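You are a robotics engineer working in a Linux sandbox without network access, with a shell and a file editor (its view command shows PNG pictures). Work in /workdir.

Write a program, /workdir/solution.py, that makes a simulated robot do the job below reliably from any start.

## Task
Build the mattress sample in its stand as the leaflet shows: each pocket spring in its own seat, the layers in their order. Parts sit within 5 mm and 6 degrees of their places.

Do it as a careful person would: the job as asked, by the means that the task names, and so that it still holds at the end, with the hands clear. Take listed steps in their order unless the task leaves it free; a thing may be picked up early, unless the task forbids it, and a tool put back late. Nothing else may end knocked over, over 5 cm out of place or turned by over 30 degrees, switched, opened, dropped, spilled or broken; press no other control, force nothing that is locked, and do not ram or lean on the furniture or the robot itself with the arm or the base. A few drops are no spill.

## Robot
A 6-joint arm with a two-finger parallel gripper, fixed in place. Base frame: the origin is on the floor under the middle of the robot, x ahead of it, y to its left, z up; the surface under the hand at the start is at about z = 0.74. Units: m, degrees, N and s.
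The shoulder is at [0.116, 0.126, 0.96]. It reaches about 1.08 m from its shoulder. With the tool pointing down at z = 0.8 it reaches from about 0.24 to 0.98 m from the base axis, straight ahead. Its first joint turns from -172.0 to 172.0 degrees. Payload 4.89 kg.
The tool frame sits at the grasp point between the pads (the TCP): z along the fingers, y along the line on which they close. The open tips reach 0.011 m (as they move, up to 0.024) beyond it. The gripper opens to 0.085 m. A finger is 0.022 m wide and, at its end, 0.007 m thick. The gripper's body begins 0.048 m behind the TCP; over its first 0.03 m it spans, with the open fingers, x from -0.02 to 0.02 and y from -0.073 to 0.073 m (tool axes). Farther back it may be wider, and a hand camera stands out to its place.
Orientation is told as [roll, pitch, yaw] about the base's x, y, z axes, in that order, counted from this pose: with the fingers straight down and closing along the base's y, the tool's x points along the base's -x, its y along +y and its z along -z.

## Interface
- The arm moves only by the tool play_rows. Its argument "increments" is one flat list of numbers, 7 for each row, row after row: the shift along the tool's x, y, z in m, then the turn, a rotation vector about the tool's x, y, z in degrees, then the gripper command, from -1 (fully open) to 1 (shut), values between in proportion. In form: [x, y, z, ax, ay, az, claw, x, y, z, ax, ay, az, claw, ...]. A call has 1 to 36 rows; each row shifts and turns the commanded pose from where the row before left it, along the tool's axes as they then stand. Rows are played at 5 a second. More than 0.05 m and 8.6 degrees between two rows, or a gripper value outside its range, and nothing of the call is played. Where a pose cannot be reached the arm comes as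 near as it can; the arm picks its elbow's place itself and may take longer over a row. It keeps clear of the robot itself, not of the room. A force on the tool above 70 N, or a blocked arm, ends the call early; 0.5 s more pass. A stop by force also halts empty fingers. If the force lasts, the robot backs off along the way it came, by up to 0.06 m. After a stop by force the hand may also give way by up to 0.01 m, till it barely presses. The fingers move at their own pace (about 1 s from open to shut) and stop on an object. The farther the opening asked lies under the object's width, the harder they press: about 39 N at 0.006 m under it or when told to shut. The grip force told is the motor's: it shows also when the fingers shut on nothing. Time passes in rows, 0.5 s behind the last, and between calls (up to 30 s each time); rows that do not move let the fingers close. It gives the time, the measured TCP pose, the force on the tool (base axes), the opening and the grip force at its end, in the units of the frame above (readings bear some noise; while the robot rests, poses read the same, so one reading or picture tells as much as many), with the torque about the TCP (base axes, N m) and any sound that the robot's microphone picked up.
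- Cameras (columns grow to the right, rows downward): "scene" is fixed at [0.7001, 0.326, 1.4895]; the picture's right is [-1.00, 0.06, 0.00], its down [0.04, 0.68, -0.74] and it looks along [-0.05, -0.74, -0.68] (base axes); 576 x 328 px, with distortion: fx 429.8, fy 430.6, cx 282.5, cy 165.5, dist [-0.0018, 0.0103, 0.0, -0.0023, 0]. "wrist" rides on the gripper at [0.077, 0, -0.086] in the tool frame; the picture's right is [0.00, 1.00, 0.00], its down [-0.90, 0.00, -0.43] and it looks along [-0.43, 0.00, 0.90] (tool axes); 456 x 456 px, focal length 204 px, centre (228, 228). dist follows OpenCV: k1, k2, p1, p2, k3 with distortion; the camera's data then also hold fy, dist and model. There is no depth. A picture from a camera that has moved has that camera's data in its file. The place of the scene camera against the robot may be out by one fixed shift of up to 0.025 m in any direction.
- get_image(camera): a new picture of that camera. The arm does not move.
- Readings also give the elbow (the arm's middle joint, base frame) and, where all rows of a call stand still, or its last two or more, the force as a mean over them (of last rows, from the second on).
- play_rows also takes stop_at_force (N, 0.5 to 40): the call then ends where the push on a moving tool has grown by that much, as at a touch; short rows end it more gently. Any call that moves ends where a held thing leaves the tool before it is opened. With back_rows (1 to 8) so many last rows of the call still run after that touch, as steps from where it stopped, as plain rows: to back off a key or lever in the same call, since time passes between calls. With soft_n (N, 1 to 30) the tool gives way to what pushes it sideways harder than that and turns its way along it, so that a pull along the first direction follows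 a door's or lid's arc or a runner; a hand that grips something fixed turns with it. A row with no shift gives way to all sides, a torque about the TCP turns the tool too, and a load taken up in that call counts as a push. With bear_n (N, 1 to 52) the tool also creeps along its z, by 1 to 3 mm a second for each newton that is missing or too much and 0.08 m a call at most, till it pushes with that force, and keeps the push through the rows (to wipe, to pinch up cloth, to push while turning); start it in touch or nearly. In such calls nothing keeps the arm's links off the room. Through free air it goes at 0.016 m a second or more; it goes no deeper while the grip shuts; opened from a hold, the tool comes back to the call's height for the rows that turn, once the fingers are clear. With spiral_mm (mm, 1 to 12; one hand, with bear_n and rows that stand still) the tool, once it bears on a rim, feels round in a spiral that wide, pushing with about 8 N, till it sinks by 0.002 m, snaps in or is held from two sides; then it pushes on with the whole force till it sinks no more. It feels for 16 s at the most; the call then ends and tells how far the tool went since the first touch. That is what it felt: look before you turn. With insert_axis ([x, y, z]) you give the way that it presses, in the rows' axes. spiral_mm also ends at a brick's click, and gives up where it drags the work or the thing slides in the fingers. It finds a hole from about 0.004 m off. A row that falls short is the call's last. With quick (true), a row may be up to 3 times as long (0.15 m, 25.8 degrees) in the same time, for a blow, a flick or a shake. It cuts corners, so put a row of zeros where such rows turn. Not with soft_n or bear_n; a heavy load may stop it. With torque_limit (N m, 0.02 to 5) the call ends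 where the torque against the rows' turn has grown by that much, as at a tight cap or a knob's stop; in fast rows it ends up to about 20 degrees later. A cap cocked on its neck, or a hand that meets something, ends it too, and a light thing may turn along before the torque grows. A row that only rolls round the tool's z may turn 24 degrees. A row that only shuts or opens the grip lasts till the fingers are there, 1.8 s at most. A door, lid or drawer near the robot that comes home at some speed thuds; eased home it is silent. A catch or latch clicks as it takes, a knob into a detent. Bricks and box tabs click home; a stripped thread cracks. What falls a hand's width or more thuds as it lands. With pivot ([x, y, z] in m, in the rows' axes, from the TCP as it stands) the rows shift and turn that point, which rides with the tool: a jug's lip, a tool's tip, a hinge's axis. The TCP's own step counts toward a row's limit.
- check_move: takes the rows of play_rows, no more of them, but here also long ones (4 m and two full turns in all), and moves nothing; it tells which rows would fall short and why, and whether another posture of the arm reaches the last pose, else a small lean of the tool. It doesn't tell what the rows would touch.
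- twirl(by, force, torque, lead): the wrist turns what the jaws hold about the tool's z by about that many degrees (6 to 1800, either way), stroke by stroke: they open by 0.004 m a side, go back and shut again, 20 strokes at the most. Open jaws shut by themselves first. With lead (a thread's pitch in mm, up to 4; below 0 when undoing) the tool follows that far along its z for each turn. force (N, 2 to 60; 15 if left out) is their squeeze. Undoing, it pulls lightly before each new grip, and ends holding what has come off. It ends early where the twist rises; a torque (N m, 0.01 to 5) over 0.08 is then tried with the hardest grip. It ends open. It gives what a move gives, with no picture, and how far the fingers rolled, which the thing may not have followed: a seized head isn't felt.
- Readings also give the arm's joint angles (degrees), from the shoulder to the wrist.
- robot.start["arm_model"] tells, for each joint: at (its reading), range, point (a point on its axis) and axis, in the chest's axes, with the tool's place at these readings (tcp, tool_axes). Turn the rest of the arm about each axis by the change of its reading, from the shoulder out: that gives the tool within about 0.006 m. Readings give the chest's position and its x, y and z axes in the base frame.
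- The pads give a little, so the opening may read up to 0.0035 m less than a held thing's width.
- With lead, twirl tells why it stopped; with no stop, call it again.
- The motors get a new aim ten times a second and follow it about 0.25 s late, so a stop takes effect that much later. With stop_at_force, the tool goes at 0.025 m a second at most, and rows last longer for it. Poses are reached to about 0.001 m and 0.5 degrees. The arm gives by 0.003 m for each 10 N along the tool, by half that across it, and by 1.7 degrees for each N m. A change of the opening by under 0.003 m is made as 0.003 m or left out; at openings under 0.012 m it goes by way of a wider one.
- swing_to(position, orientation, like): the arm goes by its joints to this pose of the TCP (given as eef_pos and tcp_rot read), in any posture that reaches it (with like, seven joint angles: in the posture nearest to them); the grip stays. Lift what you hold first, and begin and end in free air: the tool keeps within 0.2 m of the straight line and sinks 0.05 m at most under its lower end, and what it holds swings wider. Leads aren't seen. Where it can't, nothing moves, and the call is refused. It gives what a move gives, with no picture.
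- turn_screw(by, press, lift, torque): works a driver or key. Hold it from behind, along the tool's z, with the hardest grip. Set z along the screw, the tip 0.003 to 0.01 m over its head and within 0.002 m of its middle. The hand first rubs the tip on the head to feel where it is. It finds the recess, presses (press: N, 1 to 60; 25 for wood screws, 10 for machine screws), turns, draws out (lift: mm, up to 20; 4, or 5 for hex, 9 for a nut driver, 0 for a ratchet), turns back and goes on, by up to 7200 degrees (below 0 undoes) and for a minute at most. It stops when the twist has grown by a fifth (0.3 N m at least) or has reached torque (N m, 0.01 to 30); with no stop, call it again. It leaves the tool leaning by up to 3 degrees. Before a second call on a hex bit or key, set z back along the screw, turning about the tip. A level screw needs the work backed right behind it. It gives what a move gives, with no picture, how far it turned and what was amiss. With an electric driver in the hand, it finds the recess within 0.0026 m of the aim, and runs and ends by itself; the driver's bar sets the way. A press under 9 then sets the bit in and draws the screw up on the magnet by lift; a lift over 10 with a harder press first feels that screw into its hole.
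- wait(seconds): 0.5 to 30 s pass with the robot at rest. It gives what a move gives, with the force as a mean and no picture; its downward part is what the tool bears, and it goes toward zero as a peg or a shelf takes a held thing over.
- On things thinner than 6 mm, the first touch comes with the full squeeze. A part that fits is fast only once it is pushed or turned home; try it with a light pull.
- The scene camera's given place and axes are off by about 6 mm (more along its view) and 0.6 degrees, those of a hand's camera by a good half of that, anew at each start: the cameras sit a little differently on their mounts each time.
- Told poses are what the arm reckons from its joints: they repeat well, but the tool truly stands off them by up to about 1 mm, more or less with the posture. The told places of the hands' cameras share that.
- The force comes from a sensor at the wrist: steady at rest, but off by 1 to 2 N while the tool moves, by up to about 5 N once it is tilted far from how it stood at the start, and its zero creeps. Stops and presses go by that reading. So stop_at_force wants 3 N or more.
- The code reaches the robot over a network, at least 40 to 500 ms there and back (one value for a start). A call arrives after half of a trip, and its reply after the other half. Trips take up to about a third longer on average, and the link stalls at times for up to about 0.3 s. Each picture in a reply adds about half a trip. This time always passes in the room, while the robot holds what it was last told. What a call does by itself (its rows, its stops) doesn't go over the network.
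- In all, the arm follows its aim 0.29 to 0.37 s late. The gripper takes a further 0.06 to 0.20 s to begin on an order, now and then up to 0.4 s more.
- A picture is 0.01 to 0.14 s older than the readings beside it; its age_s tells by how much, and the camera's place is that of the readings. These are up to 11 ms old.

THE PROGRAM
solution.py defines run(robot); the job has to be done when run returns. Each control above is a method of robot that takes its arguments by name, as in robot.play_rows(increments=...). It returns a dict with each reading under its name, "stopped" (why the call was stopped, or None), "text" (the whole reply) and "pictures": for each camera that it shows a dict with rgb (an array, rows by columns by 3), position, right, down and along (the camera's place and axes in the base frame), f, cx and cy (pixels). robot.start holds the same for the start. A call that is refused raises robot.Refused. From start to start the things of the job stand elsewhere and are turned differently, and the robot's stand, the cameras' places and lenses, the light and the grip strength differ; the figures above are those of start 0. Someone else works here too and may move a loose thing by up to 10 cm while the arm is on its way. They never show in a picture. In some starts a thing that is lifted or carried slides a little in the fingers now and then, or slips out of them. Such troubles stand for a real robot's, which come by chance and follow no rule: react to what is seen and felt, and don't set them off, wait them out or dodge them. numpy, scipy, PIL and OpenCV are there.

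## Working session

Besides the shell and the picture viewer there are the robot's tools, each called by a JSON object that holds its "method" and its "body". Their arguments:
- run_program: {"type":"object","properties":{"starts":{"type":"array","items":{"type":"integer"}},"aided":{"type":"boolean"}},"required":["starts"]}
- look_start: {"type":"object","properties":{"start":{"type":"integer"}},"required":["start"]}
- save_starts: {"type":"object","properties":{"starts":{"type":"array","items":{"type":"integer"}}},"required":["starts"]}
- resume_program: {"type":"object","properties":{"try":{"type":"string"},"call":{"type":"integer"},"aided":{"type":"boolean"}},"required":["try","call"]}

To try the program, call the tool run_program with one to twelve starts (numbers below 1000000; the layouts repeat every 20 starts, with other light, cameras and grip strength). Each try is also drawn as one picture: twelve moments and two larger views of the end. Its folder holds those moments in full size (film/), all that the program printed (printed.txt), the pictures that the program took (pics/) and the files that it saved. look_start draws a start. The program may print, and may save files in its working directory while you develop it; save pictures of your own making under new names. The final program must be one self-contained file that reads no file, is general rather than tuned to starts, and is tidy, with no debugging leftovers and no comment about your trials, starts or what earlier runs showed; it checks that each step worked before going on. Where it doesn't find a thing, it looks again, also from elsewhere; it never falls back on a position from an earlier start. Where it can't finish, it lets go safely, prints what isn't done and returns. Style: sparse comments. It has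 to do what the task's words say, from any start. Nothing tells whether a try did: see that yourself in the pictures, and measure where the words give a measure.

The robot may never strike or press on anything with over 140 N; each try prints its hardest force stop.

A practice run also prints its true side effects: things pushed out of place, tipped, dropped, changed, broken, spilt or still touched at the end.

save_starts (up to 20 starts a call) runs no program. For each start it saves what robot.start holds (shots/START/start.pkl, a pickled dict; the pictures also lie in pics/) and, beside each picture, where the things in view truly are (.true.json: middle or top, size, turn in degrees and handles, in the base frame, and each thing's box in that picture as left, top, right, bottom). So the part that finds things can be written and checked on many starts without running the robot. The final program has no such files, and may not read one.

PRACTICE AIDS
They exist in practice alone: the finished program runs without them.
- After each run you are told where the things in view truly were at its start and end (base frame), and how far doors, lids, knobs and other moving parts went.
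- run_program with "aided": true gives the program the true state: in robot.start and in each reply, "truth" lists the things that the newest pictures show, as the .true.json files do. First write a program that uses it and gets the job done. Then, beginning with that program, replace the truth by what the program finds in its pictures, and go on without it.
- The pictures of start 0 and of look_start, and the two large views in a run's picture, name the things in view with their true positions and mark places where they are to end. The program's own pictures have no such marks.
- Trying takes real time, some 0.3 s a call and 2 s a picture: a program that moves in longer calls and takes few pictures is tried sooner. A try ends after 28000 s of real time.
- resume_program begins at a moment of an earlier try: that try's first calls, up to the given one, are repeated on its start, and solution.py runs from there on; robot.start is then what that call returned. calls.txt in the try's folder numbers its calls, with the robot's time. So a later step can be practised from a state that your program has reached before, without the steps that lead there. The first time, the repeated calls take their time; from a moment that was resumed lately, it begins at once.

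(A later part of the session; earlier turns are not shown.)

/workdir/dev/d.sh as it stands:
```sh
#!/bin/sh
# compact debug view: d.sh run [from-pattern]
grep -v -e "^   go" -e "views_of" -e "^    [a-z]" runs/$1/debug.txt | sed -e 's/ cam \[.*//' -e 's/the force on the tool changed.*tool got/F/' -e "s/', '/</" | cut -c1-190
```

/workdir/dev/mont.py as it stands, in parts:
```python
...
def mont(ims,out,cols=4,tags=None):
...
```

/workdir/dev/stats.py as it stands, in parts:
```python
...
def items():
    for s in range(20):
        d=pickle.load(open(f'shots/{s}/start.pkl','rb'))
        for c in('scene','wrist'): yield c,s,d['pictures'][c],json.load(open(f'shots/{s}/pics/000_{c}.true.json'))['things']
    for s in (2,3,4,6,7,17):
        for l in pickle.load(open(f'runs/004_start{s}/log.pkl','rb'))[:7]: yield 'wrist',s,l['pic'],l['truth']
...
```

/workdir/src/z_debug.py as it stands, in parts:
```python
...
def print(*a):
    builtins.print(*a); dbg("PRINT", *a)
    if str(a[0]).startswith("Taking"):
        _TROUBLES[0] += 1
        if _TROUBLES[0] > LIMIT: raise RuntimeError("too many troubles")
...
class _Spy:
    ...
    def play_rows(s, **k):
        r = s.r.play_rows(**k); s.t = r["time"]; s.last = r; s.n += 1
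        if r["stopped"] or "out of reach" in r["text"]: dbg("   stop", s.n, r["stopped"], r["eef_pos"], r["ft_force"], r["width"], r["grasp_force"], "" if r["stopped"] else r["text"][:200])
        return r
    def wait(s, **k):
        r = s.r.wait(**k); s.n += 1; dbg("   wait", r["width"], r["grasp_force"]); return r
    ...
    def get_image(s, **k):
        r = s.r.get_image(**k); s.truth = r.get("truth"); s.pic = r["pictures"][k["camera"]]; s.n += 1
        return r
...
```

View /workdir/runs/013_start12/film.png

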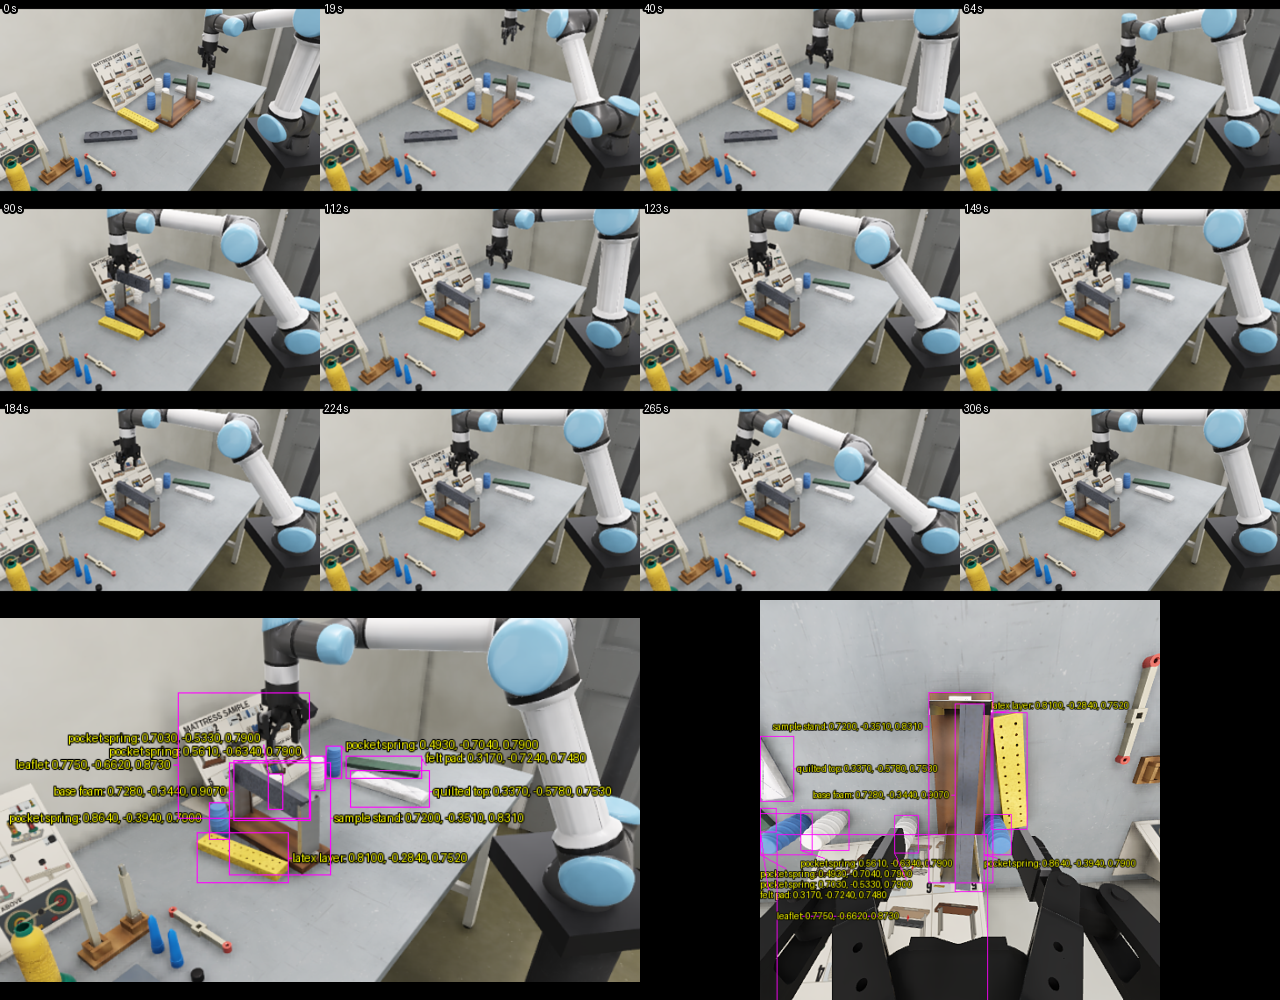

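```bash
cd /workdir && cat dev/show.py; python3 -m dev.show 013_start12 8 9 10; sed -n '34,46p' runs/013_start12/calls.txt | cut -c1-260; grep -A14 "pic 9 " runs/013_start12/debug.txt | cut -c1-170
```

```text
from dev.lib import *
# usage: show run idx...  (draws the poses known at the next picture)
L=getlog(sys.argv[1]);ims=[];idx=[int(i) for i in sys.argv[2:]]
for i in idx:
    l=L[i];n=L[min(i+1,len(L)-1)];v=logview(l);P=list(n['poses'])
    if l['held'] is not None: P[l['held']+2]=l['tool']@(n['seat'] if n['held']==l['held'] else l['seat'])
    elif n['held'] is not None: P[n['held']+2]=l['poses'][n['held']+2]
    v.hide([])
    im=draw(v,[],1,False)
    for k,(s,T) in enumerate(zip(ALL,P)):
        if T is None: continue
        v.hide([x.moved(U) for j,(u,U) in enumerate(zip(ALL,P)) if j!=k and U is not None for x in u.solids])
        p=apply(T,s.outline(v,T)[0]);uv=v.project(p)[0][v.sight(p)[2]]
        for q in uv: cv2.circle(im,tuple(int(x) for x in np.rint(q*16)),10,(0,0,255),-1,cv2.LINE_AA,4)
    ims.append(im)
mont(ims,'pics/w.png',min(4,len(ims)),tags=[f"{i} {L[i]['tag']}" for i in idx])
34 68.4 s play_rows
35 69.9 s play_rows
36 70.0 s get_image
37 71.3 s play_rows
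38 79.0 s play_rows
39 81.4 s play_rows
40 83.1 s play_rows
41 83.2 s get_image
42 83.4 s check_move
43 90.0 s play_rows
44 90.0 s get_image
45 90.3 s check_move
46 94.6 s play_rows
 pic 9 call 36 t 69.9 ['look', 'insert'] z 0.966 w 0.0335 f 7.6 cam [-0.7, 0.4, 0.4]
   fingers 0.95
   held [0.6, -0.7, 25.0] [0.2, -0.0, 0.1] at [-0.7, -0.8, 199.0] yaw -0.0 tilt 0.4 err [1.3, -0.9, 0.7] tilt 0
   track blue spring True [-69.5, 150.0, 48.6] yaw 96.0 tilt 0.1 0.96 err [0.9, -1.1, 0.1] tilt 0
   track white spring True [22.7, 115.8, 48.6] yaw 48.2 tilt 0.1 0.93 err [1.9, -0.5, 0.1] tilt 0
   go [-0.5, 0.2, 0.2] [-0.22, 0.02, -0.08]
   feel [0.2, -1.0, -1.9] [-0.22, 0.02, 0.02] [0.6, -0.5, -0.2]
   go [-0.4, 1.4, 1.7] [-0.1, 0.6, 0.6]
 pic 10 call 41 t 83.1 ['look', 'transfer'] z 0.875 w 0.0733 f 0.1 cam [-0.9, 0.4, 0.2]
   track base foam False [-0.0, 0.0, 34.0] yaw -0.0 tilt 0.0 0.20 err [0.5, 20.9, -69.3] tilt 64
   track blue spring True [-69.7, 149.8, 48.5] yaw -179.3 tilt 0.1 0.91 err [0.7, -1.3, -0.0] tilt 0
   track white spring True [23.1, 116.8, 48.7] yaw 35.6 tilt 0.1 0.84 err [2.3, 0.4, 0.1] tilt 0
 pic 11 call 44 t 90.0 ['views_of', 'survey'] z 1.049 w 0.0723 f 0.1 cam [-0.1, -0.4, -0.2]
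 pic 12 call 47 t 94.6 ['views_of', 'survey'] z 1.049 w 0.0723 f 0.1 cam [-0.4, -0.6, -0.5]
 pic 13 call 50 t 99.0 ['views_of', 'survey'] z 1.049 w 0.0723 f 0.0 cam [-0.1, -0.2, -0.3]
```

View /workdir/pics/w.png

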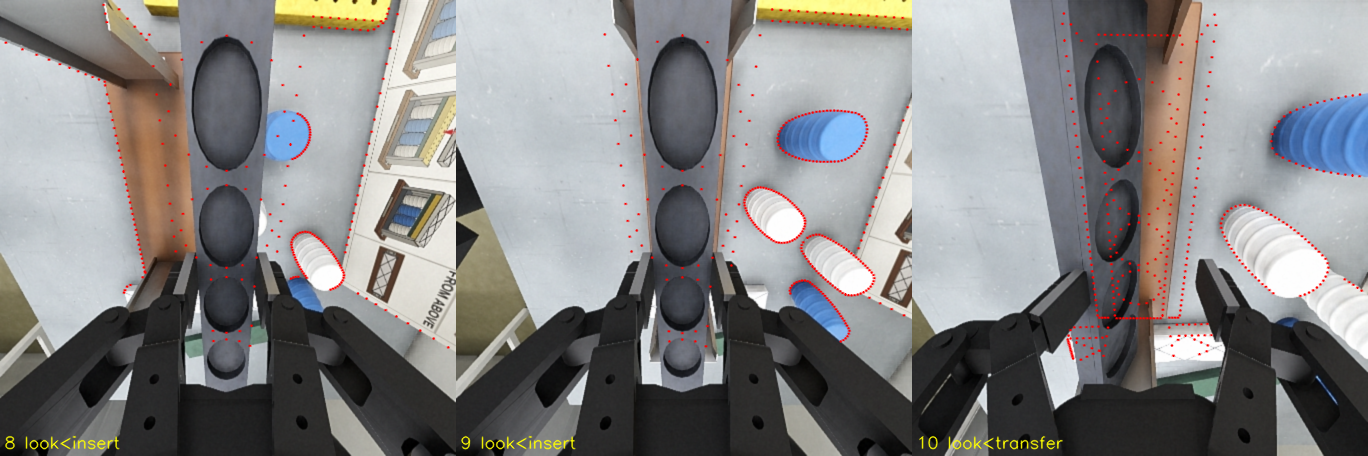

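```bash
cd /workdir && cat > solution.py <<'EOF'
import numpy as np
def run(robot):
    def show(tag):
        r=robot.get_image(camera="wrist")
        f=[t for t in r["truth"] if t["name"] in("base foam","sample stand")]
        print(tag,r["eef_pos"],r["ft_force"],r["width"],r["grasp_force"],[(t["centre"],t["tilt"]) for t in f])
    show("before")
    c=1-2*.072/.085
    robot.play_rows(increments=[0,0,0,0,0,0,c]*2); show("open")
    robot.wait(seconds=1); show("wait")
    robot.play_rows(increments=[0,0,-.01,0,0,0,c]+[0,0,0,0,0,0,c]); show("up")
EOF
```

```text
(no output)
```

{"method": "resume_program", "body": {"try": "013_start12", "call": 38, "aided": true}}

```text
start 12: the program crashed; ended at 79 s after 1 calls; force stops 0; side effects: ms base is still touched; picture: runs/014_start12/film.png
truly, at the start (base frame, m): base foam middle [0.857, -0.225, 0.752], turned 178.0 degrees; pocket spring middle [0.561, -0.634, 0.79], turned -168.0 degrees; pocket spring middle [0.629, -0.46, 0.79], turned -146.0 degrees; pocket spring middle [0.493, -0.704, 0.79], turned -32.0 degrees; pocket spring middle [0.54, -0.5, 0.79], turned 169.0 degrees; felt pad middle [0.317, -0.724, 0.748], turned -27.0 degrees; latex layer middle [0.72, -0.345, 0.752], turned -48.0 degrees; quilted top middle [0.337, -0.578, 0.753], turned 137.0 degrees; sample stand middle [0.474, -0.403, 0.831], turned -135.0 degrees
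truly, at the end (base frame, m): base foam middle [0.473, -0.402, 0.775], turned -135.0 degrees; pocket spring middle [0.561, -0.634, 0.79], turned -168.0 degrees; pocket spring middle [0.629, -0.46, 0.79], turned -146.0 degrees; pocket spring middle [0.493, -0.704, 0.79], turned -32.0 degrees; pocket spring middle [0.54, -0.5, 0.79], turned 169.0 degrees; felt pad middle [0.317, -0.724, 0.748], turned -27.0 degrees; latex layer middle [0.72, -0.345, 0.752], turned -48.0 degrees; quilted top middle [0.337, -0.578, 0.753], turned 137.0 degrees; sample stand middle [0.474, -0.403, 0.831], turned -135.0 degrees; leaflet middle [0.769, -0.658, 0.873], turned -131.0 degrees
Traceback (most recent call last):
  File "solution.py", line 7, in run
    show("before")
    ~~~~^^^^^^^^^^
  File "solution.py", line 6, in show
    print(tag,r["eef_pos"],r["ft_force"],r["width"],r["grasp_force"],[(t["centre"],t["tilt"]) for t in f])
              ~^^^^^^^^^^^
KeyError: 'eef_pos'
```

```bash
cd /workdir && cat > solution.py <<'EOF'
import numpy as np
def run(robot):
    def show(tag,r):
        p=robot.get_image(camera="wrist")
        f=[t for t in p["truth"] if t["name"] in("base foam","sample stand")]
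        print(tag,r["eef_pos"],r["ft_force"],r["width"],r["grasp_force"],[(t["centre"],t["tilt"]) for t in f])
    show("before",robot.start)
    c=1-2*.072/.085
    show("open",robot.play_rows(increments=[0,0,0,0,0,0,c]*2))
    show("wait",robot.wait(seconds=1))
    show("up",robot.play_rows(increments=[0,0,-.01,0,0,0,c]+[0,0,0,0,0,0,c]))
EOF
```

```text
(no output)
```

{"method": "resume_program", "body": {"try": "013_start12", "call": 38, "aided": true}}

```text
start 12: the program ran to its end; ended at 84 s after 7 calls; force stops 0; side effects: none; picture: runs/015_start12/film.png
truly, at the start (base frame, m): base foam middle [0.857, -0.225, 0.752], turned 178.0 degrees; pocket spring middle [0.561, -0.634, 0.79], turned -168.0 degrees; pocket spring middle [0.629, -0.46, 0.79], turned -146.0 degrees; pocket spring middle [0.493, -0.704, 0.79], turned -32.0 degrees; pocket spring middle [0.54, -0.5, 0.79], turned 169.0 degrees; felt pad middle [0.317, -0.724, 0.748], turned -27.0 degrees; latex layer middle [0.72, -0.345, 0.752], turned -48.0 degrees; quilted top middle [0.337, -0.578, 0.753], turned 137.0 degrees; sample stand middle [0.474, -0.403, 0.831], turned -135.0 degrees
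truly, at the end (base frame, m): base foam middle [0.47, -0.399, 0.774], turned -136.0 degrees; pocket spring middle [0.561, -0.634, 0.79], turned -168.0 degrees; pocket spring middle [0.629, -0.46, 0.79], turned -146.0 degrees; pocket spring middle [0.493, -0.704, 0.79], turned -32.0 degrees; pocket spring middle [0.54, -0.5, 0.79], turned 169.0 degrees; felt pad middle [0.317, -0.724, 0.748], turned -27.0 degrees; latex layer middle [0.72, -0.345, 0.752], turned -48.0 degrees; quilted top middle [0.337, -0.578, 0.753], turned 137.0 degrees; sample stand middle [0.47, -0.399, 0.831], turned -136.0 degrees; leaflet middle [0.769, -0.658, 0.873], turned -131.0 degrees
before [0.4718, -0.4034, 0.8008] [0.6, -0.5, -0.2] 0.0335 7.9 [([0.473, -0.402, 0.775], 0), ([0.474, -0.403, 0.831], 0)]
open [0.4722, -0.4049, 0.8003] [1.8, -1.4, -0.2] 0.0723 0.2 [([0.468, -0.398, 0.783], 0), ([0.469, -0.399, 0.831], 0)]
wait [0.4722, -0.4036, 0.8003] [0.2, 0.1, 0.1] 0.0723 0.1 [([0.47, -0.399, 0.774], 0), ([0.47, -0.399, 0.831], 0)]
up [0.4724, -0.4035, 0.8104] [0.3, -0.3, -0.2] 0.0723 0.0 [([0.47, -0.399, 0.774], 0), ([0.47, -0.399, 0.831], 0)]
```

```bash
cd /workdir && cat > solution.py <<'EOF'
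import numpy as np
def run(robot):
    def show(tag,r):
        p=robot.get_image(camera="wrist")
        f=[t for t in p["truth"] if t["name"] in("base foam","sample stand")]
        print(tag,r["eef_pos"],r["ft_force"],r["width"],r["grasp_force"],[(t["centre"],t["tilt"]) for t in f])
    show("before",robot.start)
    for w in (.038,.044,.05,.056,.062,.072):
        show(w,robot.play_rows(increments=[0,0,0,0,0,0,1-2*w/.085]))
EOF
```

```text
(no output)
```

{"method": "resume_program", "body": {"try": "013_start12", "call": 38, "aided": true}}

```text
start 12: the program ran to its end; ended at 89 s after 13 calls; force stops 0; side effects: none; picture: runs/016_start12/film.png
truly, at the start (base frame, m): base foam middle [0.857, -0.225, 0.752], turned 178.0 degrees; pocket spring middle [0.561, -0.634, 0.79], turned -168.0 degrees; pocket spring middle [0.629, -0.46, 0.79], turned -146.0 degrees; pocket spring middle [0.493, -0.704, 0.79], turned -32.0 degrees; pocket spring middle [0.54, -0.5, 0.79], turned 169.0 degrees; felt pad middle [0.317, -0.724, 0.748], turned -27.0 degrees; latex layer middle [0.72, -0.345, 0.752], turned -48.0 degrees; quilted top middle [0.337, -0.578, 0.753], turned 137.0 degrees; sample stand middle [0.474, -0.403, 0.831], turned -135.0 degrees
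truly, at the end (base frame, m): base foam middle [0.473, -0.403, 0.774], turned -135.0 degrees; pocket spring middle [0.561, -0.634, 0.79], turned -168.0 degrees; pocket spring middle [0.629, -0.46, 0.79], turned -146.0 degrees; pocket spring middle [0.493, -0.704, 0.79], turned -32.0 degrees; pocket spring middle [0.54, -0.5, 0.79], turned 169.0 degrees; felt pad middle [0.317, -0.724, 0.748], turned -27.0 degrees; latex layer middle [0.72, -0.345, 0.752], turned -48.0 degrees; quilted top middle [0.337, -0.578, 0.753], turned 137.0 degrees; sample stand middle [0.474, -0.403, 0.831], turned -135.0 degrees; leaflet middle [0.769, -0.658, 0.873], turned -131.0 degrees
before [0.4719, -0.4044, 0.8008] [0.6, -0.2, 0.0] 0.0335 7.9 [([0.473, -0.403, 0.775], 0), ([0.474, -0.403, 0.831], 0)]
0.038 [0.472, -0.4037, 0.801] [-0.2, -0.2, 0.0] 0.0525 11.1 [([0.474, -0.404, 0.774], 2), ([0.474, -0.403, 0.831], 0)]
0.044 [0.4716, -0.4039, 0.8006] [0.5, 0.1, 1.3] 0.0447 2.4 [([0.473, -0.403, 0.774], 1), ([0.474, -0.403, 0.831], 0)]
0.05 [0.4719, -0.4041, 0.8008] [0.4, -0.3, 0.1] 0.0499 2.4 [([0.473, -0.403, 0.774], 0), ([0.474, -0.403, 0.831], 0)]
0.056 [0.4719, -0.4042, 0.8008] [0.1, -0.1, 0.3] 0.0564 0.1 [([0.473, -0.403, 0.774], 0), ([0.474, -0.403, 0.831], 0)]
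0.062 [0.4719, -0.4042, 0.8009] [0.1, -0.5, -0.2] 0.0624 0.2 [([0.473, -0.403, 0.774], 0), ([0.474, -0.403, 0.831], 0)]
0.072 [0.4719, -0.4042, 0.8009] [0.2, -0.2, -0.1] 0.0723 0.0 [([0.473, -0.403, 0.774], 0), ([0.474, -0.403, 0.831], 0)]
```

```bash
cd /workdir && python3 - <<'EOF'
from dev.lib import *
fs=sorted(glob.glob('runs/016_start12/pics/*wrist.png'));print(fs)
mont([cv2.imread(f)[120:420,78:378] for f in fs],'pics/w.png',4)
EOF
```

```text
['runs/016_start12/pics/052_wrist.png', 'runs/016_start12/pics/054_wrist.png', 'runs/016_start12/pics/056_wrist.png', 'runs/016_start12/pics/059_wrist.png', 'runs/016_start12/pics/061_wrist.png', 'runs/016_start12/pics/063_wrist.png', 'runs/016_start12/pics/065_wrist.png']
```

View /workdir/pics/w.png

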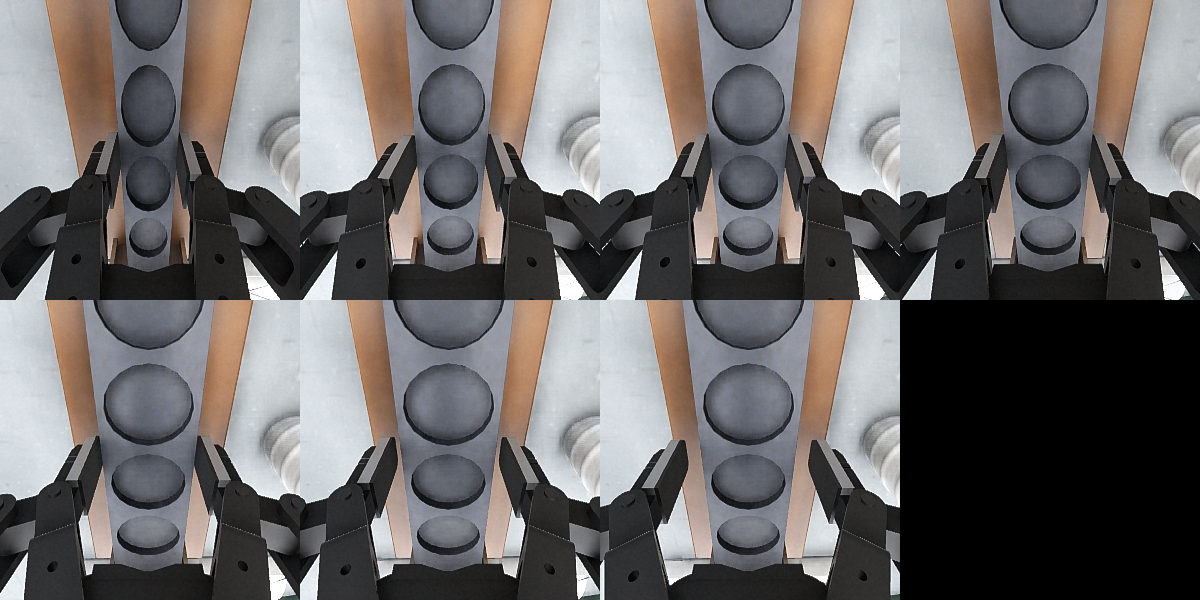

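```bash
cd /workdir && cat > solution.py <<'EOF'
import numpy as np
def run(robot):
    robot.get_image(camera="wrist")
    def st(r): 
        d={t["name"]:t for t in r["truth"]}
        return np.array(d["base foam"]["centre"]),np.array(d["sample stand"]["centre"]),d["base foam"]["tilt"]
    def rows(ws): return robot.play_rows(increments=[v for w in ws for v in [0,0,0,0,0,0,1-2*w/.085]])
    rows([.038]);rows([.044]);rows([.05]);rows([.056]);rows([.072])
    modes={"fast":[[.072]*2],"ramp":[list(np.arange(.036,.06,.004))+[.066,.072]],"two":[[.044,.044],[.072,.072]],"56":[[.056,.056],[.072,.072]]}
    for dz in (.003,0,-.003,-.003):
        robot.play_rows(increments=[0,0,dz,0,0,0,1-2*.072/.085])
        for name,calls in modes.items():
            out=[]
            for k in range(4):
                g=rows([.032]*2); a=st(robot.wait(seconds=.5))
                for c in calls: r=rows(c)
                b=st(r); robot.wait(seconds=1)
                out.append("%.0f/%.0f/%d(f%.0f)"%(1000*np.linalg.norm(b[1]-a[1]),1000*(b[0][2]-.774),b[2],g["grasp_force"]))
            print(g["eef_pos"][2],name,*out)
EOF
```

```text
(no output)
```

{"method": "resume_program", "body": {"try": "013_start12", "call": 38, "aided": true}}

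```text
start 12: the program ran to its end; ended at 559 s after 298 calls; force stops 0; side effects: none; picture: runs/017_start12/film.png
truly, at the start (base frame, m): base foam middle [0.857, -0.225, 0.752], turned 178.0 degrees; pocket spring middle [0.561, -0.634, 0.79], turned -168.0 degrees; pocket spring middle [0.629, -0.46, 0.79], turned -146.0 degrees; pocket spring middle [0.493, -0.704, 0.79], turned -32.0 degrees; pocket spring middle [0.54, -0.5, 0.79], turned 169.0 degrees; felt pad middle [0.317, -0.724, 0.748], turned -27.0 degrees; latex layer middle [0.72, -0.345, 0.752], turned -48.0 degrees; quilted top middle [0.337, -0.578, 0.753], turned 137.0 degrees; sample stand middle [0.474, -0.403, 0.831], turned -135.0 degrees
truly, at the end (base frame, m): base foam middle [0.475, -0.407, 0.774], turned -134.0 degrees; pocket spring middle [0.561, -0.634, 0.79], turned -168.0 degrees; pocket spring middle [0.629, -0.46, 0.79], turned -146.0 degrees; pocket spring middle [0.493, -0.704, 0.79], turned -32.0 degrees; pocket spring middle [0.54, -0.5, 0.79], turned 169.0 degrees; felt pad middle [0.317, -0.724, 0.748], turned -27.0 degrees; latex layer middle [0.72, -0.345, 0.752], turned -48.0 degrees; quilted top middle [0.337, -0.578, 0.753], turned 137.0 degrees; sample stand middle [0.476, -0.406, 0.831], turned -134.0 degrees; leaflet middle [0.769, -0.658, 0.873], turned -131.0 degrees
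0.8227 fast 0/0/0(f16) 3/16/39(f10) 8/19/45(f27) 12/23/59(f13)
0.834 ramp 2/22/60(f3) 1/21/64(f3) 1/20/66(f3) 0/20/66(f4)
0.8268 two 1/20/65(f4) 0/20/66(f3) 0/14/37(f1) 0/14/36(f1)
0.8261 56 0/14/36(f2) 0/14/35(f2) 0/18/31(f1) 0/14/37(f1)
0.8269 fast 0/14/36(f1) 0/13/35(f2) 0/12/31(f1) 0/12/31(f1)
0.8292 ramp 0/14/36(f2) 0/16/38(f1) 0/14/37(f1) 0/14/36(f2)
0.8292 two 0/13/33(f2) 0/14/35(f1) 0/14/37(f1) 0/14/36(f2)
0.8287 56 0/14/37(f1) 0/14/37(f1) 0/15/40(f1) 0/15/38(f1)
0.8045 fast 1/6/2(f9) 0/0/0(f8) 0/0/0(f9) 0/0/0(f0)
0.8052 ramp 0/0/0(f0) 0/0/0(f0) 0/0/0(f0) 0/0/0(f0)
0.8063 two 0/0/0(f1) 0/0/0(f0) 0/0/0(f1) 0/0/0(f0)
0.8067 56 0/0/0(f0) 0/0/0(f0) 0/0/0(f0) 0/0/0(f0)
0.8055 fast 0/0/0(f0) 0/0/0(f0) 0/0/0(f1) 0/0/0(f0)
0.8071 ramp 0/0/0(f0) 0/0/0(f0) 0/0/0(f0) 0/0/0(f0)
0.807 two 0/0/0(f0) 0/0/0(f0) 0/0/0(f0) 0/0/0(f0)
0.8077 56 0/0/0(f0) 0/0/0(f0) 0/0/0(f0) 0/0/0(f0)
```

```bash
cd /workdir && cat > solution.py <<'EOF'
import numpy as np
def run(robot):
    robot.get_image(camera="wrist")
    def show(tag,r):
        d={t["name"]:t for t in r["truth"]}
        print(tag,r["eef_pos"],r["ft_force"],r["width"],r["grasp_force"],d["base foam"]["centre"],d["base foam"]["tilt"],d["sample stand"]["centre"],r["stopped"] and r["stopped"][:20])
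    c=1-2*.032/.085
    for k in range(4):
        show("press",robot.play_rows(increments=[0,0,.003,0,0,0,c,0,0,0,0,0,0,c],stop_at_force=20))
    show("open",robot.play_rows(increments=[0,0,0,0,0,0,1-2*.072/.085]*2))
    show("wait",robot.wait(seconds=1))
    for k in range(12):
        show("grip",robot.play_rows(increments=[0,0,0,0,0,0,c]*2)) if k%4==0 else robot.play_rows(increments=[0,0,0,0,0,0,c]*2)
        r=robot.play_rows(increments=[0,0,0,0,0,0,1-2*.072/.085]*2); show("open",r)
        robot.play_rows(increments=[0,0,r["eef_pos"][2]-.79,0,0,0,1-2*.072/.085]*1+[0,0,0,0,0,0,1-2*.072/.085])
EOF
```

```text
(no output)
```

{"method": "resume_program", "body": {"try": "013_start12", "call": 38, "aided": true}}

```text
start 12: the program ran to its end; ended at 151 s after 43 calls; force stops 0; side effects: none; picture: runs/018_start12/film.png
truly, at the start (base frame, m): base foam middle [0.857, -0.225, 0.752], turned 178.0 degrees; pocket spring middle [0.561, -0.634, 0.79], turned -168.0 degrees; pocket spring middle [0.629, -0.46, 0.79], turned -146.0 degrees; pocket spring middle [0.493, -0.704, 0.79], turned -32.0 degrees; pocket spring middle [0.54, -0.5, 0.79], turned 169.0 degrees; felt pad middle [0.317, -0.724, 0.748], turned -27.0 degrees; latex layer middle [0.72, -0.345, 0.752], turned -48.0 degrees; quilted top middle [0.337, -0.578, 0.753], turned 137.0 degrees; sample stand middle [0.474, -0.403, 0.831], turned -135.0 degrees
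truly, at the end (base frame, m): base foam middle [0.475, -0.404, 0.774], turned -135.0 degrees; pocket spring middle [0.561, -0.634, 0.79], turned -168.0 degrees; pocket spring middle [0.629, -0.46, 0.79], turned -146.0 degrees; pocket spring middle [0.493, -0.704, 0.79], turned -32.0 degrees; pocket spring middle [0.54, -0.5, 0.79], turned 169.0 degrees; felt pad middle [0.317, -0.724, 0.748], turned -27.0 degrees; latex layer middle [0.72, -0.345, 0.752], turned -48.0 degrees; quilted top middle [0.337, -0.578, 0.753], turned 137.0 degrees; sample stand middle [0.476, -0.404, 0.831], turned -135.0 degrees; leaflet middle [0.769, -0.658, 0.873], turned -131.0 degrees
press [0.4717, -0.404, 0.7997] [-0.5, 1.2, 5.4] 0.0341 8.9 [0.473, -0.403, 0.774] 0 [0.474, -0.403, 0.831] None
press [0.4715, -0.4039, 0.7995] [-2.5, 3.1, 13.2] 0.0343 10.6 [0.473, -0.403, 0.774] 1 [0.474, -0.403, 0.831] None
press [0.4715, -0.4036, 0.7992] [-2.3, 3.6, 18.3] 0.0351 14.3 [0.474, -0.404, 0.775] 5 [0.474, -0.403, 0.831] None
press [0.4714, -0.404, 0.7977] [-3.7, 5.1, 21.2] 0.0359 14.8 [0.475, -0.405, 0.774] 9 [0.474, -0.403, 0.831] None
open [0.4721, -0.4046, 0.8003] [0.5, -0.5, 0.3] 0.0723 0.0 [0.472, -0.403, 0.774] 0 [0.474, -0.403, 0.831] None
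wait [0.4721, -0.4046, 0.8003] [0.4, -0.5, 0.3] 0.0723 0.1 [0.472, -0.403, 0.774] 0 [0.474, -0.403, 0.831] None
grip [0.4721, -0.4048, 0.8016] [0.2, -0.5, 2.8] 0.0333 8.6 [0.473, -0.404, 0.774] 0 [0.474, -0.403, 0.831] None
open [0.4713, -0.4038, 0.7991] [-1.3, 2.2, -0.7] 0.0741 1.7 [0.472, -0.402, 0.781] 12 [0.474, -0.403, 0.833] None
open [0.4712, -0.403, 0.7822] [-1.2, 4.0, 2.1] 0.0809 28.6 [0.477, -0.407, 0.778] 8 [0.478, -0.407, 0.831] None
open [0.4713, -0.403, 0.7858] [-0.6, -1.2, -3.0] 0.0809 28.4 [0.478, -0.407, 0.782] 9 [0.479, -0.408, 0.832] None
open [0.4723, -0.4031, 0.7909] [0.5, 1.5, -4.2] 0.0809 28.5 [0.478, -0.407, 0.787] 10 [0.48, -0.408, 0.833] None
grip [0.4716, -0.4039, 0.7918] [0.3, 0.3, 3.1] 0.0341 8.6 [0.477, -0.406, 0.774] 0 [0.478, -0.406, 0.831] None
open [0.4717, -0.404, 0.791] [0.2, 0.1, 0.2] 0.0723 0.0 [0.477, -0.406, 0.774] 0 [0.478, -0.406, 0.831] None
open [0.4717, -0.404, 0.7928] [0.2, -0.1, -0.2] 0.0723 0.2 [0.476, -0.405, 0.774] 0 [0.477, -0.405, 0.831] None
open [0.4717, -0.4039, 0.7891] [0.1, 0.6, 0.0] 0.0723 0.1 [0.475, -0.405, 0.774] 0 [0.477, -0.405, 0.831] None
open [0.4719, -0.4041, 0.7898] [0.3, -0.3, -0.1] 0.0723 0.1 [0.475, -0.405, 0.774] 0 [0.477, -0.405, 0.831] None
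grip [0.472, -0.4037, 0.7887] [0.4, 0.2, 2.9] 0.0343 8.6 [0.473, -0.402, 0.774] 0 [0.477, -0.405, 0.831] None
open [0.4717, -0.4038, 0.7878] [0.9, -0.1, 0.2] 0.072 0.0 [0.475, -0.404, 0.774] 0 [0.477, -0.405, 0.831] None
open [0.4717, -0.4037, 0.7921] [0.3, -0.4, 0.1] 0.0723 0.1 [0.475, -0.404, 0.774] 0 [0.476, -0.404, 0.831] None
open [0.4721, -0.4041, 0.7911] [0.4, -0.2, -0.4] 0.0728 0.0 [0.475, -0.404, 0.774] 0 [0.476, -0.404, 0.831] None
open [0.4719, -0.4041, 0.7889] [0.2, -0.5, 0.0] 0.0728 0.1 [0.475, -0.404, 0.774] 0 [0.476, -0.404, 0.831] None
```

```bash
cd /workdir && cat > solution.py <<'EOF'
import numpy as np
from scipy.spatial.transform import Rotation
def run(robot):
    robot.get_image(camera="wrist")
    S={"r":robot.wait(seconds=.5)}
    C=lambda w:1-2*w/.085
    def play(rows,**k):
        S["r"]=robot.play_rows(increments=[float(v) for dz,w in rows for v in [0,0,dz,0,0,0,C(w)]],**k); return S["r"]
    def st():
        d={t["name"]:t for t in S["r"]["truth"]}
        return np.array(d["base foam"]["centre"]),np.array(d["sample stand"]["centre"]),d["base foam"]["tilt"]
    def bad(): f,s,t=st(); return f[2]>.7765 or t>2 or S["r"]["grasp_force"]>1.5
    def goto(z):
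        r=S["r"];R=Rotation.from_euler("xyz",r["tcp_rot"],degrees=True).as_matrix()@np.diag([-1,1,-1])
        d=R.T@(np.r_[st()[0][:2],z]-r["eef_pos"])
        S["r"]=robot.play_rows(increments=[*map(float,d),0,0,0,C(.072),0,0,0,0,0,0,C(.072)])
    def recover():
        for k in range(8):
            if not bad(): return True
            S["r"]=robot.wait(seconds=1)
            if not bad(): return True
            play([(0,.032)]*2);play([(.004,.072)]*2)
        return False
    for w in(.038,.044,.05,.056,.072): play([(0,w)])
    modes={"steps":[[(0,w)] for w in(.038,.044,.05,.056,.072)],
           "ramp":[[(0,w) for w in(.035,.038,.041,.044,.047,.05,.053,.056,.06,.066,.072,.072)]],
           "50low":[[(0,.05)]*2,[(.008,.05),(0,.05)],[(0,.072)]*2],
           "lower":[[(.004,.072),(.004,.072),(0,.072)]],
           "fast":[[(0,.072)]*2]}
    for z in(.8,.803,.796):
        for name,calls in modes.items():
            out=[]
            for k in range(5):
                if not recover(): print("stuck",z,name,*out); return
                goto(z);play([(0,.032)]*2);a=st();f=S["r"]["grasp_force"]
                for c in calls: play(c)
                b=st()
                out.append("%s%.0f/%.0f/%d(f%.0f)"%("!"*bad(),1000*np.linalg.norm(b[1]-a[1]),1000*(b[0][2]-.774),b[2],f))
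            print(z,name,*out)
EOF
sed -i 's/"!"\*bad()/"!"*int(bad())/' solution.py
```

```text
(no output)
```

{"method": "resume_program", "body": {"try": "013_start12", "call": 38, "aided": true}}

```text
start 12: the program ran to its end; ended at 639 s after 327 calls; force stops 0; side effects: none; picture: runs/019_start12/film.png
truly, at the start (base frame, m): base foam middle [0.857, -0.225, 0.752], turned 178.0 degrees; pocket spring middle [0.561, -0.634, 0.79], turned -168.0 degrees; pocket spring middle [0.629, -0.46, 0.79], turned -146.0 degrees; pocket spring middle [0.493, -0.704, 0.79], turned -32.0 degrees; pocket spring middle [0.54, -0.5, 0.79], turned 169.0 degrees; felt pad middle [0.317, -0.724, 0.748], turned -27.0 degrees; latex layer middle [0.72, -0.345, 0.752], turned -48.0 degrees; quilted top middle [0.337, -0.578, 0.753], turned 137.0 degrees; sample stand middle [0.474, -0.403, 0.831], turned -135.0 degrees
truly, at the end (base frame, m): base foam middle [0.474, -0.403, 0.774], turned -135.0 degrees; pocket spring middle [0.561, -0.634, 0.79], turned -168.0 degrees; pocket spring middle [0.629, -0.46, 0.79], turned -146.0 degrees; pocket spring middle [0.493, -0.704, 0.79], turned -32.0 degrees; pocket spring middle [0.54, -0.5, 0.79], turned 169.0 degrees; felt pad middle [0.317, -0.724, 0.748], turned -27.0 degrees; latex layer middle [0.72, -0.345, 0.752], turned -48.0 degrees; quilted top middle [0.337, -0.578, 0.753], turned 137.0 degrees; sample stand middle [0.474, -0.403, 0.831], turned -134.0 degrees; leaflet middle [0.769, -0.658, 0.873], turned -131.0 degrees
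0.8 steps 0/0/0(f9) 0/0/0(f8) 0/0/0(f8) 0/0/0(f8) 0/0/0(f8)
0.8 ramp 0/0/0(f8) 0/0/0(f9) 0/0/0(f9) 0/0/0(f10) 0/0/0(f8)
0.8 50low 0/0/0(f9) 0/0/0(f8) 0/0/0(f8) 0/0/0(f8) 0/0/0(f9)
0.8 lower 0/0/0(f10) 0/0/0(f9) !6/10/22(f9) 2/1/2(f9) 0/0/0(f9)
0.8 fast 0/0/0(f9) 0/0/0(f9) 0/0/0(f9) !4/9/3(f9) 0/0/0(f9)
0.803 steps 0/0/0(f8) 0/0/0(f9) 0/0/0(f8) 0/0/0(f0) 0/0/0(f9)
0.803 ramp 0/0/0(f8) 0/0/0(f9) 0/0/0(f9) 0/0/0(f8) 0/0/0(f8)
0.803 50low 0/0/0(f9) 0/0/0(f9) !3/13/31(f9) 0/0/0(f9) 0/0/0(f9)
0.803 lower 0/0/0(f8) 0/0/0(f0) 0/-1/0(f0) 0/0/0(f0) 0/0/0(f0)
0.803 fast 0/0/0(f0) 0/0/0(f8) 0/0/0(f8) 0/0/0(f8) 0/0/0(f8)
0.796 steps 0/0/0(f9) 0/0/0(f8) 0/0/0(f8) 0/0/0(f9) 0/0/0(f9)
0.796 ramp 0/0/0(f9) 0/0/0(f10) 0/0/0(f8) 0/0/0(f9) 0/0/0(f8)
0.796 50low 0/0/0(f8) 0/0/0(f8) 0/0/0(f8) 0/0/0(f10) 0/0/0(f9)
0.796 lower 0/0/0(f8) 0/0/0(f9) 0/0/0(f8) 0/0/0(f9) 0/0/0(f9)
0.796 fast 0/0/0(f8) 0/0/0(f8) 0/0/0(f9) 0/0/0(f9) 0/0/0(f9)
```

```bash
cd /workdir && dev/d.sh 013_start19 | grep -v "track\|stays" | sed -n '/MOVE white spring (1, 3)/,$p' | head -64; echo; dev/d.sh 013_start7 | grep -B4 "PRINT Tak" | grep -v track
```

```text
MOVE white spring (1, 3) tool in part [0.0, -0.0, 30.0] lean 0
 pic 29 call 110 t 206.9 ['look<reach_next'] z 0.894 w 0.0724 f 0.1
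   feel [0.4, -0.1, -0.3] [-0.0, -0.0, -0.04] [-0.3, 0.6, 0.3]
 pic 30 call 113 t 212.4 ['pick<transfer'] z 0.820 w 0.0724 f 0.1
   fingers 0.87
   stop 117 stopped in row 12: the held thing left the tool; the commanded pose is now the measured one [0.5149, -0.5594, 0.8948] [-0.9, 0.8, -0.6] 0.0324 0.0 
   wait 0.0324 0.1
PRINT Taking stock again: the white spring slipped out of the fingers.
   stand True [508.9, -438.7] -134.98 0.89 exp 1.00
   find white spring 5 [74.0, 107.9, 25.7] yaw -87.8 tilt 89.7 0.93 err [0.3, 0.2, -1.1] tilt 90
SURVEY mount [-2.8, 0.8, -1.3] stand [508.9, -438.7] leaflet [84.5, 285.7, 0.6] yaw -2.0 tilt 0.0 
MOVE white spring None tool in part [0.0, -0.0, -30.0] lean 30
 pic 36 call 139 t 265.9 ['look<reach_next'] z 0.840 w 0.0724 f 0.0
MOVE white spring None tool in part [0.0, 0.0, -30.0] lean 16
 pic 37 call 142 t 269.2 ['look<reach_next'] z 0.839 w 0.0724 f 0.1
   feel [0.3, 0.5, -0.2] [-0.09, 0.03, -0.04] [-0.9, -0.3, -0.4]
 pic 38 call 145 t 274.8 ['pick<transfer'] z 0.764 w 0.0724 f 0.1
   fingers 0.71
 pic 39 call 150 t 281.2 ['set_aside<transfer'] z 0.805 w 0.0492 f 42.5
   fingers 0.71
   held [28.8, -0.5, 9.5] [0.0, 73.6, -0.0] at [101.2, 149.3, 64.4] yaw 85.5 tilt 88.7 err [-0.1, -0.1, -2.5] tilt 90
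   feel [-0.1, -0.2, -0.5] [0.04, 0.1, -0.12] [-1.1, 0.4, -0.2]
 pic 40 call 155 t 288.7 ['look<transfer'] z 0.840 w 0.0716 f 0.0
MOVE white spring None tool in part [0.0, -0.0, 30.0] lean 14
 pic 41 call 158 t 291.4 ['look<reach_next'] z 0.840 w 0.0716 f 0.0
   feel [0.2, -0.4, -0.2] [0.03, 0.05, -0.12] [-0.2, 0.0, 0.6]
 pic 42 call 161 t 297.1 ['pick<transfer'] z 0.764 w 0.0716 f 0.1
   fingers 0.74
 pic 43 call 166 t 303.1 ['set_aside<transfer'] z 0.805 w 0.0488 f 41.6
   fingers 0.74
   held [28.8, -0.0, 9.3] [0.4, 74.3, -0.3] at [99.6, 149.9, 65.1] yaw 88.2 tilt 89.8 err [-1.0, -0.2, -1.7] tilt 89
   feel [0.6, 0.4, -0.5] [0.02, -0.2, -0.06] [-0.9, 0.3, -0.1]
 pic 44 call 171 t 310.5 ['look<transfer'] z 0.840 w 0.0728 f 0.0
MOVE white spring None tool in part [0.0, 0.0, 30.0] lean 14
 pic 45 call 174 t 313.3 ['look<reach_next'] z 0.840 w 0.0724 f 0.0
   feel [-0.4, -0.1, 0.6] [0.08, 0.31, 0.07] [-0.6, -0.1, 0.5]
 pic 46 call 177 t 319.1 ['pick<transfer'] z 0.764 w 0.0724 f 0.0
   fingers 0.72
 pic 47 call 182 t 325.1 ['set_aside<transfer'] z 0.804 w 0.0484 f 42.3
   fingers 0.76
   held [29.8, -0.2, 8.6] [0.7, 74.8, -0.5] at [99.9, 149.6, 64.5] yaw -130.7 tilt 90.1 err [-0.7, -0.5, -1.3] tilt 89
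   feel [-0.3, -0.2, 0.1] [-0.15, 0.11, 0.21] [-1.2, -0.4, -0.3]
 pic 48 call 187 t 332.6 ['look<transfer'] z 0.839 w 0.0721 f 0.0
MOVE white spring None tool in part [0.0, -0.0, 30.0] lean 1
 pic 49 call 190 t 335.8 ['look<reach_next'] z 0.838 w 0.0721 f 0.1
   feel [-1.2, -0.3, -0.4] [-0.0, 0.17, -0.16] [0.0, 0.4, 1.0]
 pic 50 call 193 t 341.3 ['pick<transfer'] z 0.763 w 0.0721 f 0.1
   fingers 0.76
 pic 51 call 198 t 347.3 ['set_aside<transfer'] z 0.805 w 0.046 f 41.8
   fingers 0.28
PRINT Putting it down as it is: the white spring is not in the fingers as it was taken.
   stop 200 stopped in row 4: F [0.5668, -0.6374, 0.788] [0.1, 0.5, 1.0] 0.046 42.4 
   feel [-0.1, 0.4, -23.8] [0.3, 0.01, 0.22] [0.1, 0.5, 1.0]
 pic 52 call 203 t 353.8 ['look<transfer'] z 0.863 w 0.0724 f 0.1
   stand True [508.9, -438.5] -134.95 0.91 exp 1.00
   find white spring 5 [100.6, 141.0, 24.6] yaw 91.3 tilt 89.7 0.95 err [0.5, -0.0, -1.2] tilt 90
SURVEY mount [-2.8, 0.8, -1.3] stand [508.9, -438.5] leaflet [84.8, 285.8, 0.7] yaw -2.0 tilt 0.1 
MOVE white spring None tool in part [-0.0, 0.0, 30.0] lean 15
 pic 58 call 221 t 393.8 ['look<reach_next'] z 0.839 w 0.0724 f 0.0
   feel [0.5, -0.2, 0.5] [-0.26, 0.23, -0.14] [-0.7, -0.1, 0.5]
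 pic 59 call 224 t 399.5 ['pick<transfer'] z 0.763 w 0.0724 f 0.0
   fingers 0.71
 pic 60 call 229 t 405.6 ['set_aside<transfer'] z 0.804 w 0.0484 f 41.3
   fingers 0.74

   stop 60 stopped in row 5: F [0.5351, -0.4143, 0.8597] [0.3, 0.5, -0.6] 0.05 42.0 
   feel [0.1, 0.5, -2.1] [-0.22, 0.06, 0.01] [0.3, 0.5, -0.6]
 pic 15 call 61 t 127.7 ['spring_seated<insert'] z 0.860 w 0.05 f 42.0
   fingers 0.00
PRINT Taking stock again: the white spring is not in the fingers as it was taken.
--
   stop 103 stopped in row 5: F [0.5336, -0.416, 0.8597] [1.0, 1.1, -1.1] 0.05 41.6 
   feel [0.3, 0.3, -3.1] [-0.04, 0.18, 0.18] [1.0, 1.1, -1.1]
 pic 26 call 104 t 209.1 ['spring_seated<insert'] z 0.860 w 0.05 f 41.6
   fingers 0.22
PRINT Taking stock again: the white spring is not in the fingers as it was taken.
--
   stop 146 stopped in row 5: F [0.5338, -0.4146, 0.8597] [0.1, 0.8, -0.4] 0.0508 41.7 
   feel [-0.2, -0.1, -2.7] [0.07, -0.04, -0.05] [0.1, 0.8, -0.4]
 pic 37 call 147 t 291.5 ['spring_seated<insert'] z 0.860 w 0.0508 f 41.7
   fingers 0.00
PRINT Taking stock again: the white spring is not in the fingers as it was taken.
```

```bash
cd /workdir && for f in runs/0{09,10,13}_start*/debug.txt; do grep -B6 "slipped out" $f | grep -E "pick'|stop|go \[|PRINT" | cut -c1-175 | sed -e 's/; the commanded pose is now the measured one//' -e "s/\['pick', 'transfer'\]//" -e 's/cam .*//' -e 's/Taking stock again: //' | tr '\n' '|' | sed 's/  */ /g'; grep -q "slipped out" $f && echo " <$f"; done; python3 -m dev.show 013_start7 13 14 15 26; dev/d.sh 013_start15 | grep -B4 "PRINT Tak" | grep -v track
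```

```text
 stop 104 stopped in row 3: the force on the tool changed by as much as was asked; the commanded pose now lies on the row's line, as far along as the tool got [0.3607, -0.51|PRINT the blue spring is not in the fingers as it was taken.| stop 106 stopped in row 3: the held thing left the tool [0.3609, -0.5182, 0.9031] [0.0, 0.1, -0.3] 0.04 0.0 |PRINT the blue spring slipped out of the fingers.| go [-0.2, -0.6, 0.1] [-0.09, -0.29, -0.32]| pic 44 call 157 t 329.4 z 0.861 w 0.072 f 0.1 | go [-0.0, 0.0, 0.4] [0.0, -0.0, -0.0]| stop 161 stopped in row 25: the held thing left the tool [0.4078, -0.2663, 0.8626] [-0.2, -0.3, 1.2] 0.04 0.3 |PRINT the white spring slipped out of the fingers.| <runs/009_start3/debug.txt
 go [-0.1, 0.3, -0.1] [-0.1, -0.0, -0.06]| pic 48 call 180 t 380.7 z 0.763 w 0.0725 f 0.0 | go [0.4, -0.0, 1.7] [-0.1, 0.0, -0.0]| stop 184 stopped in row 1: the held thing left the tool [0.6715, -0.2312, 0.7887] [-0.4, 0.1, 0.7] 0.04 0.0 |PRINT the felt pad slipped out of the fingers.| go [-0.5, 0.9, -0.0] [-0.13, 0.13, 0.1]| pic 75 call 273 t 596.2 z 0.902 w 0.072 f 0.0 | stop 275 stopped in row 4: the held thing left the tool [0.5712, 0.0916, 0.9267] [0.0, -0.2, 0.6] 0.04 0.2 |PRINT the felt pad slipped out of the fingers.| <runs/009_start4/debug.txt
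 pic 55 call 202 t 393.9 z 0.765 w 0.0723 f 0.1 | go [-0.3, -0.2, 0.4] [-0.1, -0.0, -0.0]| stop 206 stopped in row 7: the held thing left the tool [0.4901, -0.5911, 0.7895] [0.2, -0.4, 0.5] 0.0321 0.0 |PRINT the quilted top slipped out of the fingers.| <runs/010_start0/debug.txt
 pic 13 call 48 t 98.0 z 0.820 w 0.0727 f 0.0 | go [-0.1, -0.4, 0.2] [-0.0, -0.0, -0.0]| stop 52 stopped in row 11: the held thing left the tool [0.593, -0.4114, 0.9604] [-0.4, -0.2, -0.6] 0.0329 0.1 |PRINT the white spring slipped out of the fingers.| <runs/010_start3/debug.txt
 pic 31 call 112 t 199.7 z 0.820 w 0.0725 f 0.1 | go [0.2, 0.3, -0.4] [0.0, 0.0, 0.0]| stop 116 stopped in row 12: the held thing left the tool [0.0242, -0.6614, 0.9044] [-0.9, 0.4, -0.1] 0.0325 0.1 |PRINT the blue spring slipped out of the fingers.| <runs/010_start5/debug.txt
 pic 30 call 113 t 212.4 z 0.820 w 0.0724 f 0.1 | go [-0.2, 0.9, 0.6] [0.0, 0.0, 0.0]| stop 117 stopped in row 12: the held thing left the tool [0.5149, -0.5594, 0.8948] [-0.9, 0.8, -0.6] 0.0324 0.0 |PRINT the white spring slipped out of the fingers.| <runs/013_start19/debug.txt
 pic 18 call 70 t 135.5 z 0.820 w 0.072 f 0.1 | go [0.0, -0.3, 0.7] [0.0, 0.1, -0.0]| stop 74 stopped in row 6: the held thing left the tool [0.7395, -0.3826, 0.8904] [0.1, 0.0, -0.3] 0.032 0.1 |PRINT the blue spring slipped out of the fingers.| <runs/013_start6/debug.txt
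 pic 36 call 136 t 290.3 z 0.767 w 0.0716 f 0.1 | go [-1.2, 0.0, 1.3] [-0.0, -0.1, -0.0]| stop 140 stopped in row 35: the held thing left the tool [0.039, -0.7193, 0.8189] [0.3, 0.9, -0.3] 0.0317 0.2 |PRINT the felt pad slipped out of the fingers.| <runs/013_start9/debug.txt
   stop 125 stopped in row 5: F [0.0689, -0.5693, 0.8599] [0.0, 0.6, 0.0] 0.049 25.5 
   feel [0.6, 0.4, -2.7] [0.25, -0.1, -0.28] [0.0, 0.6, 0.0]
 pic 33 call 126 t 227.6 ['spring_seated<insert'] z 0.860 w 0.049 f 25.5
   fingers 0.00
PRINT Taking stock again: the white spring is not in the fingers as it was taken.
```

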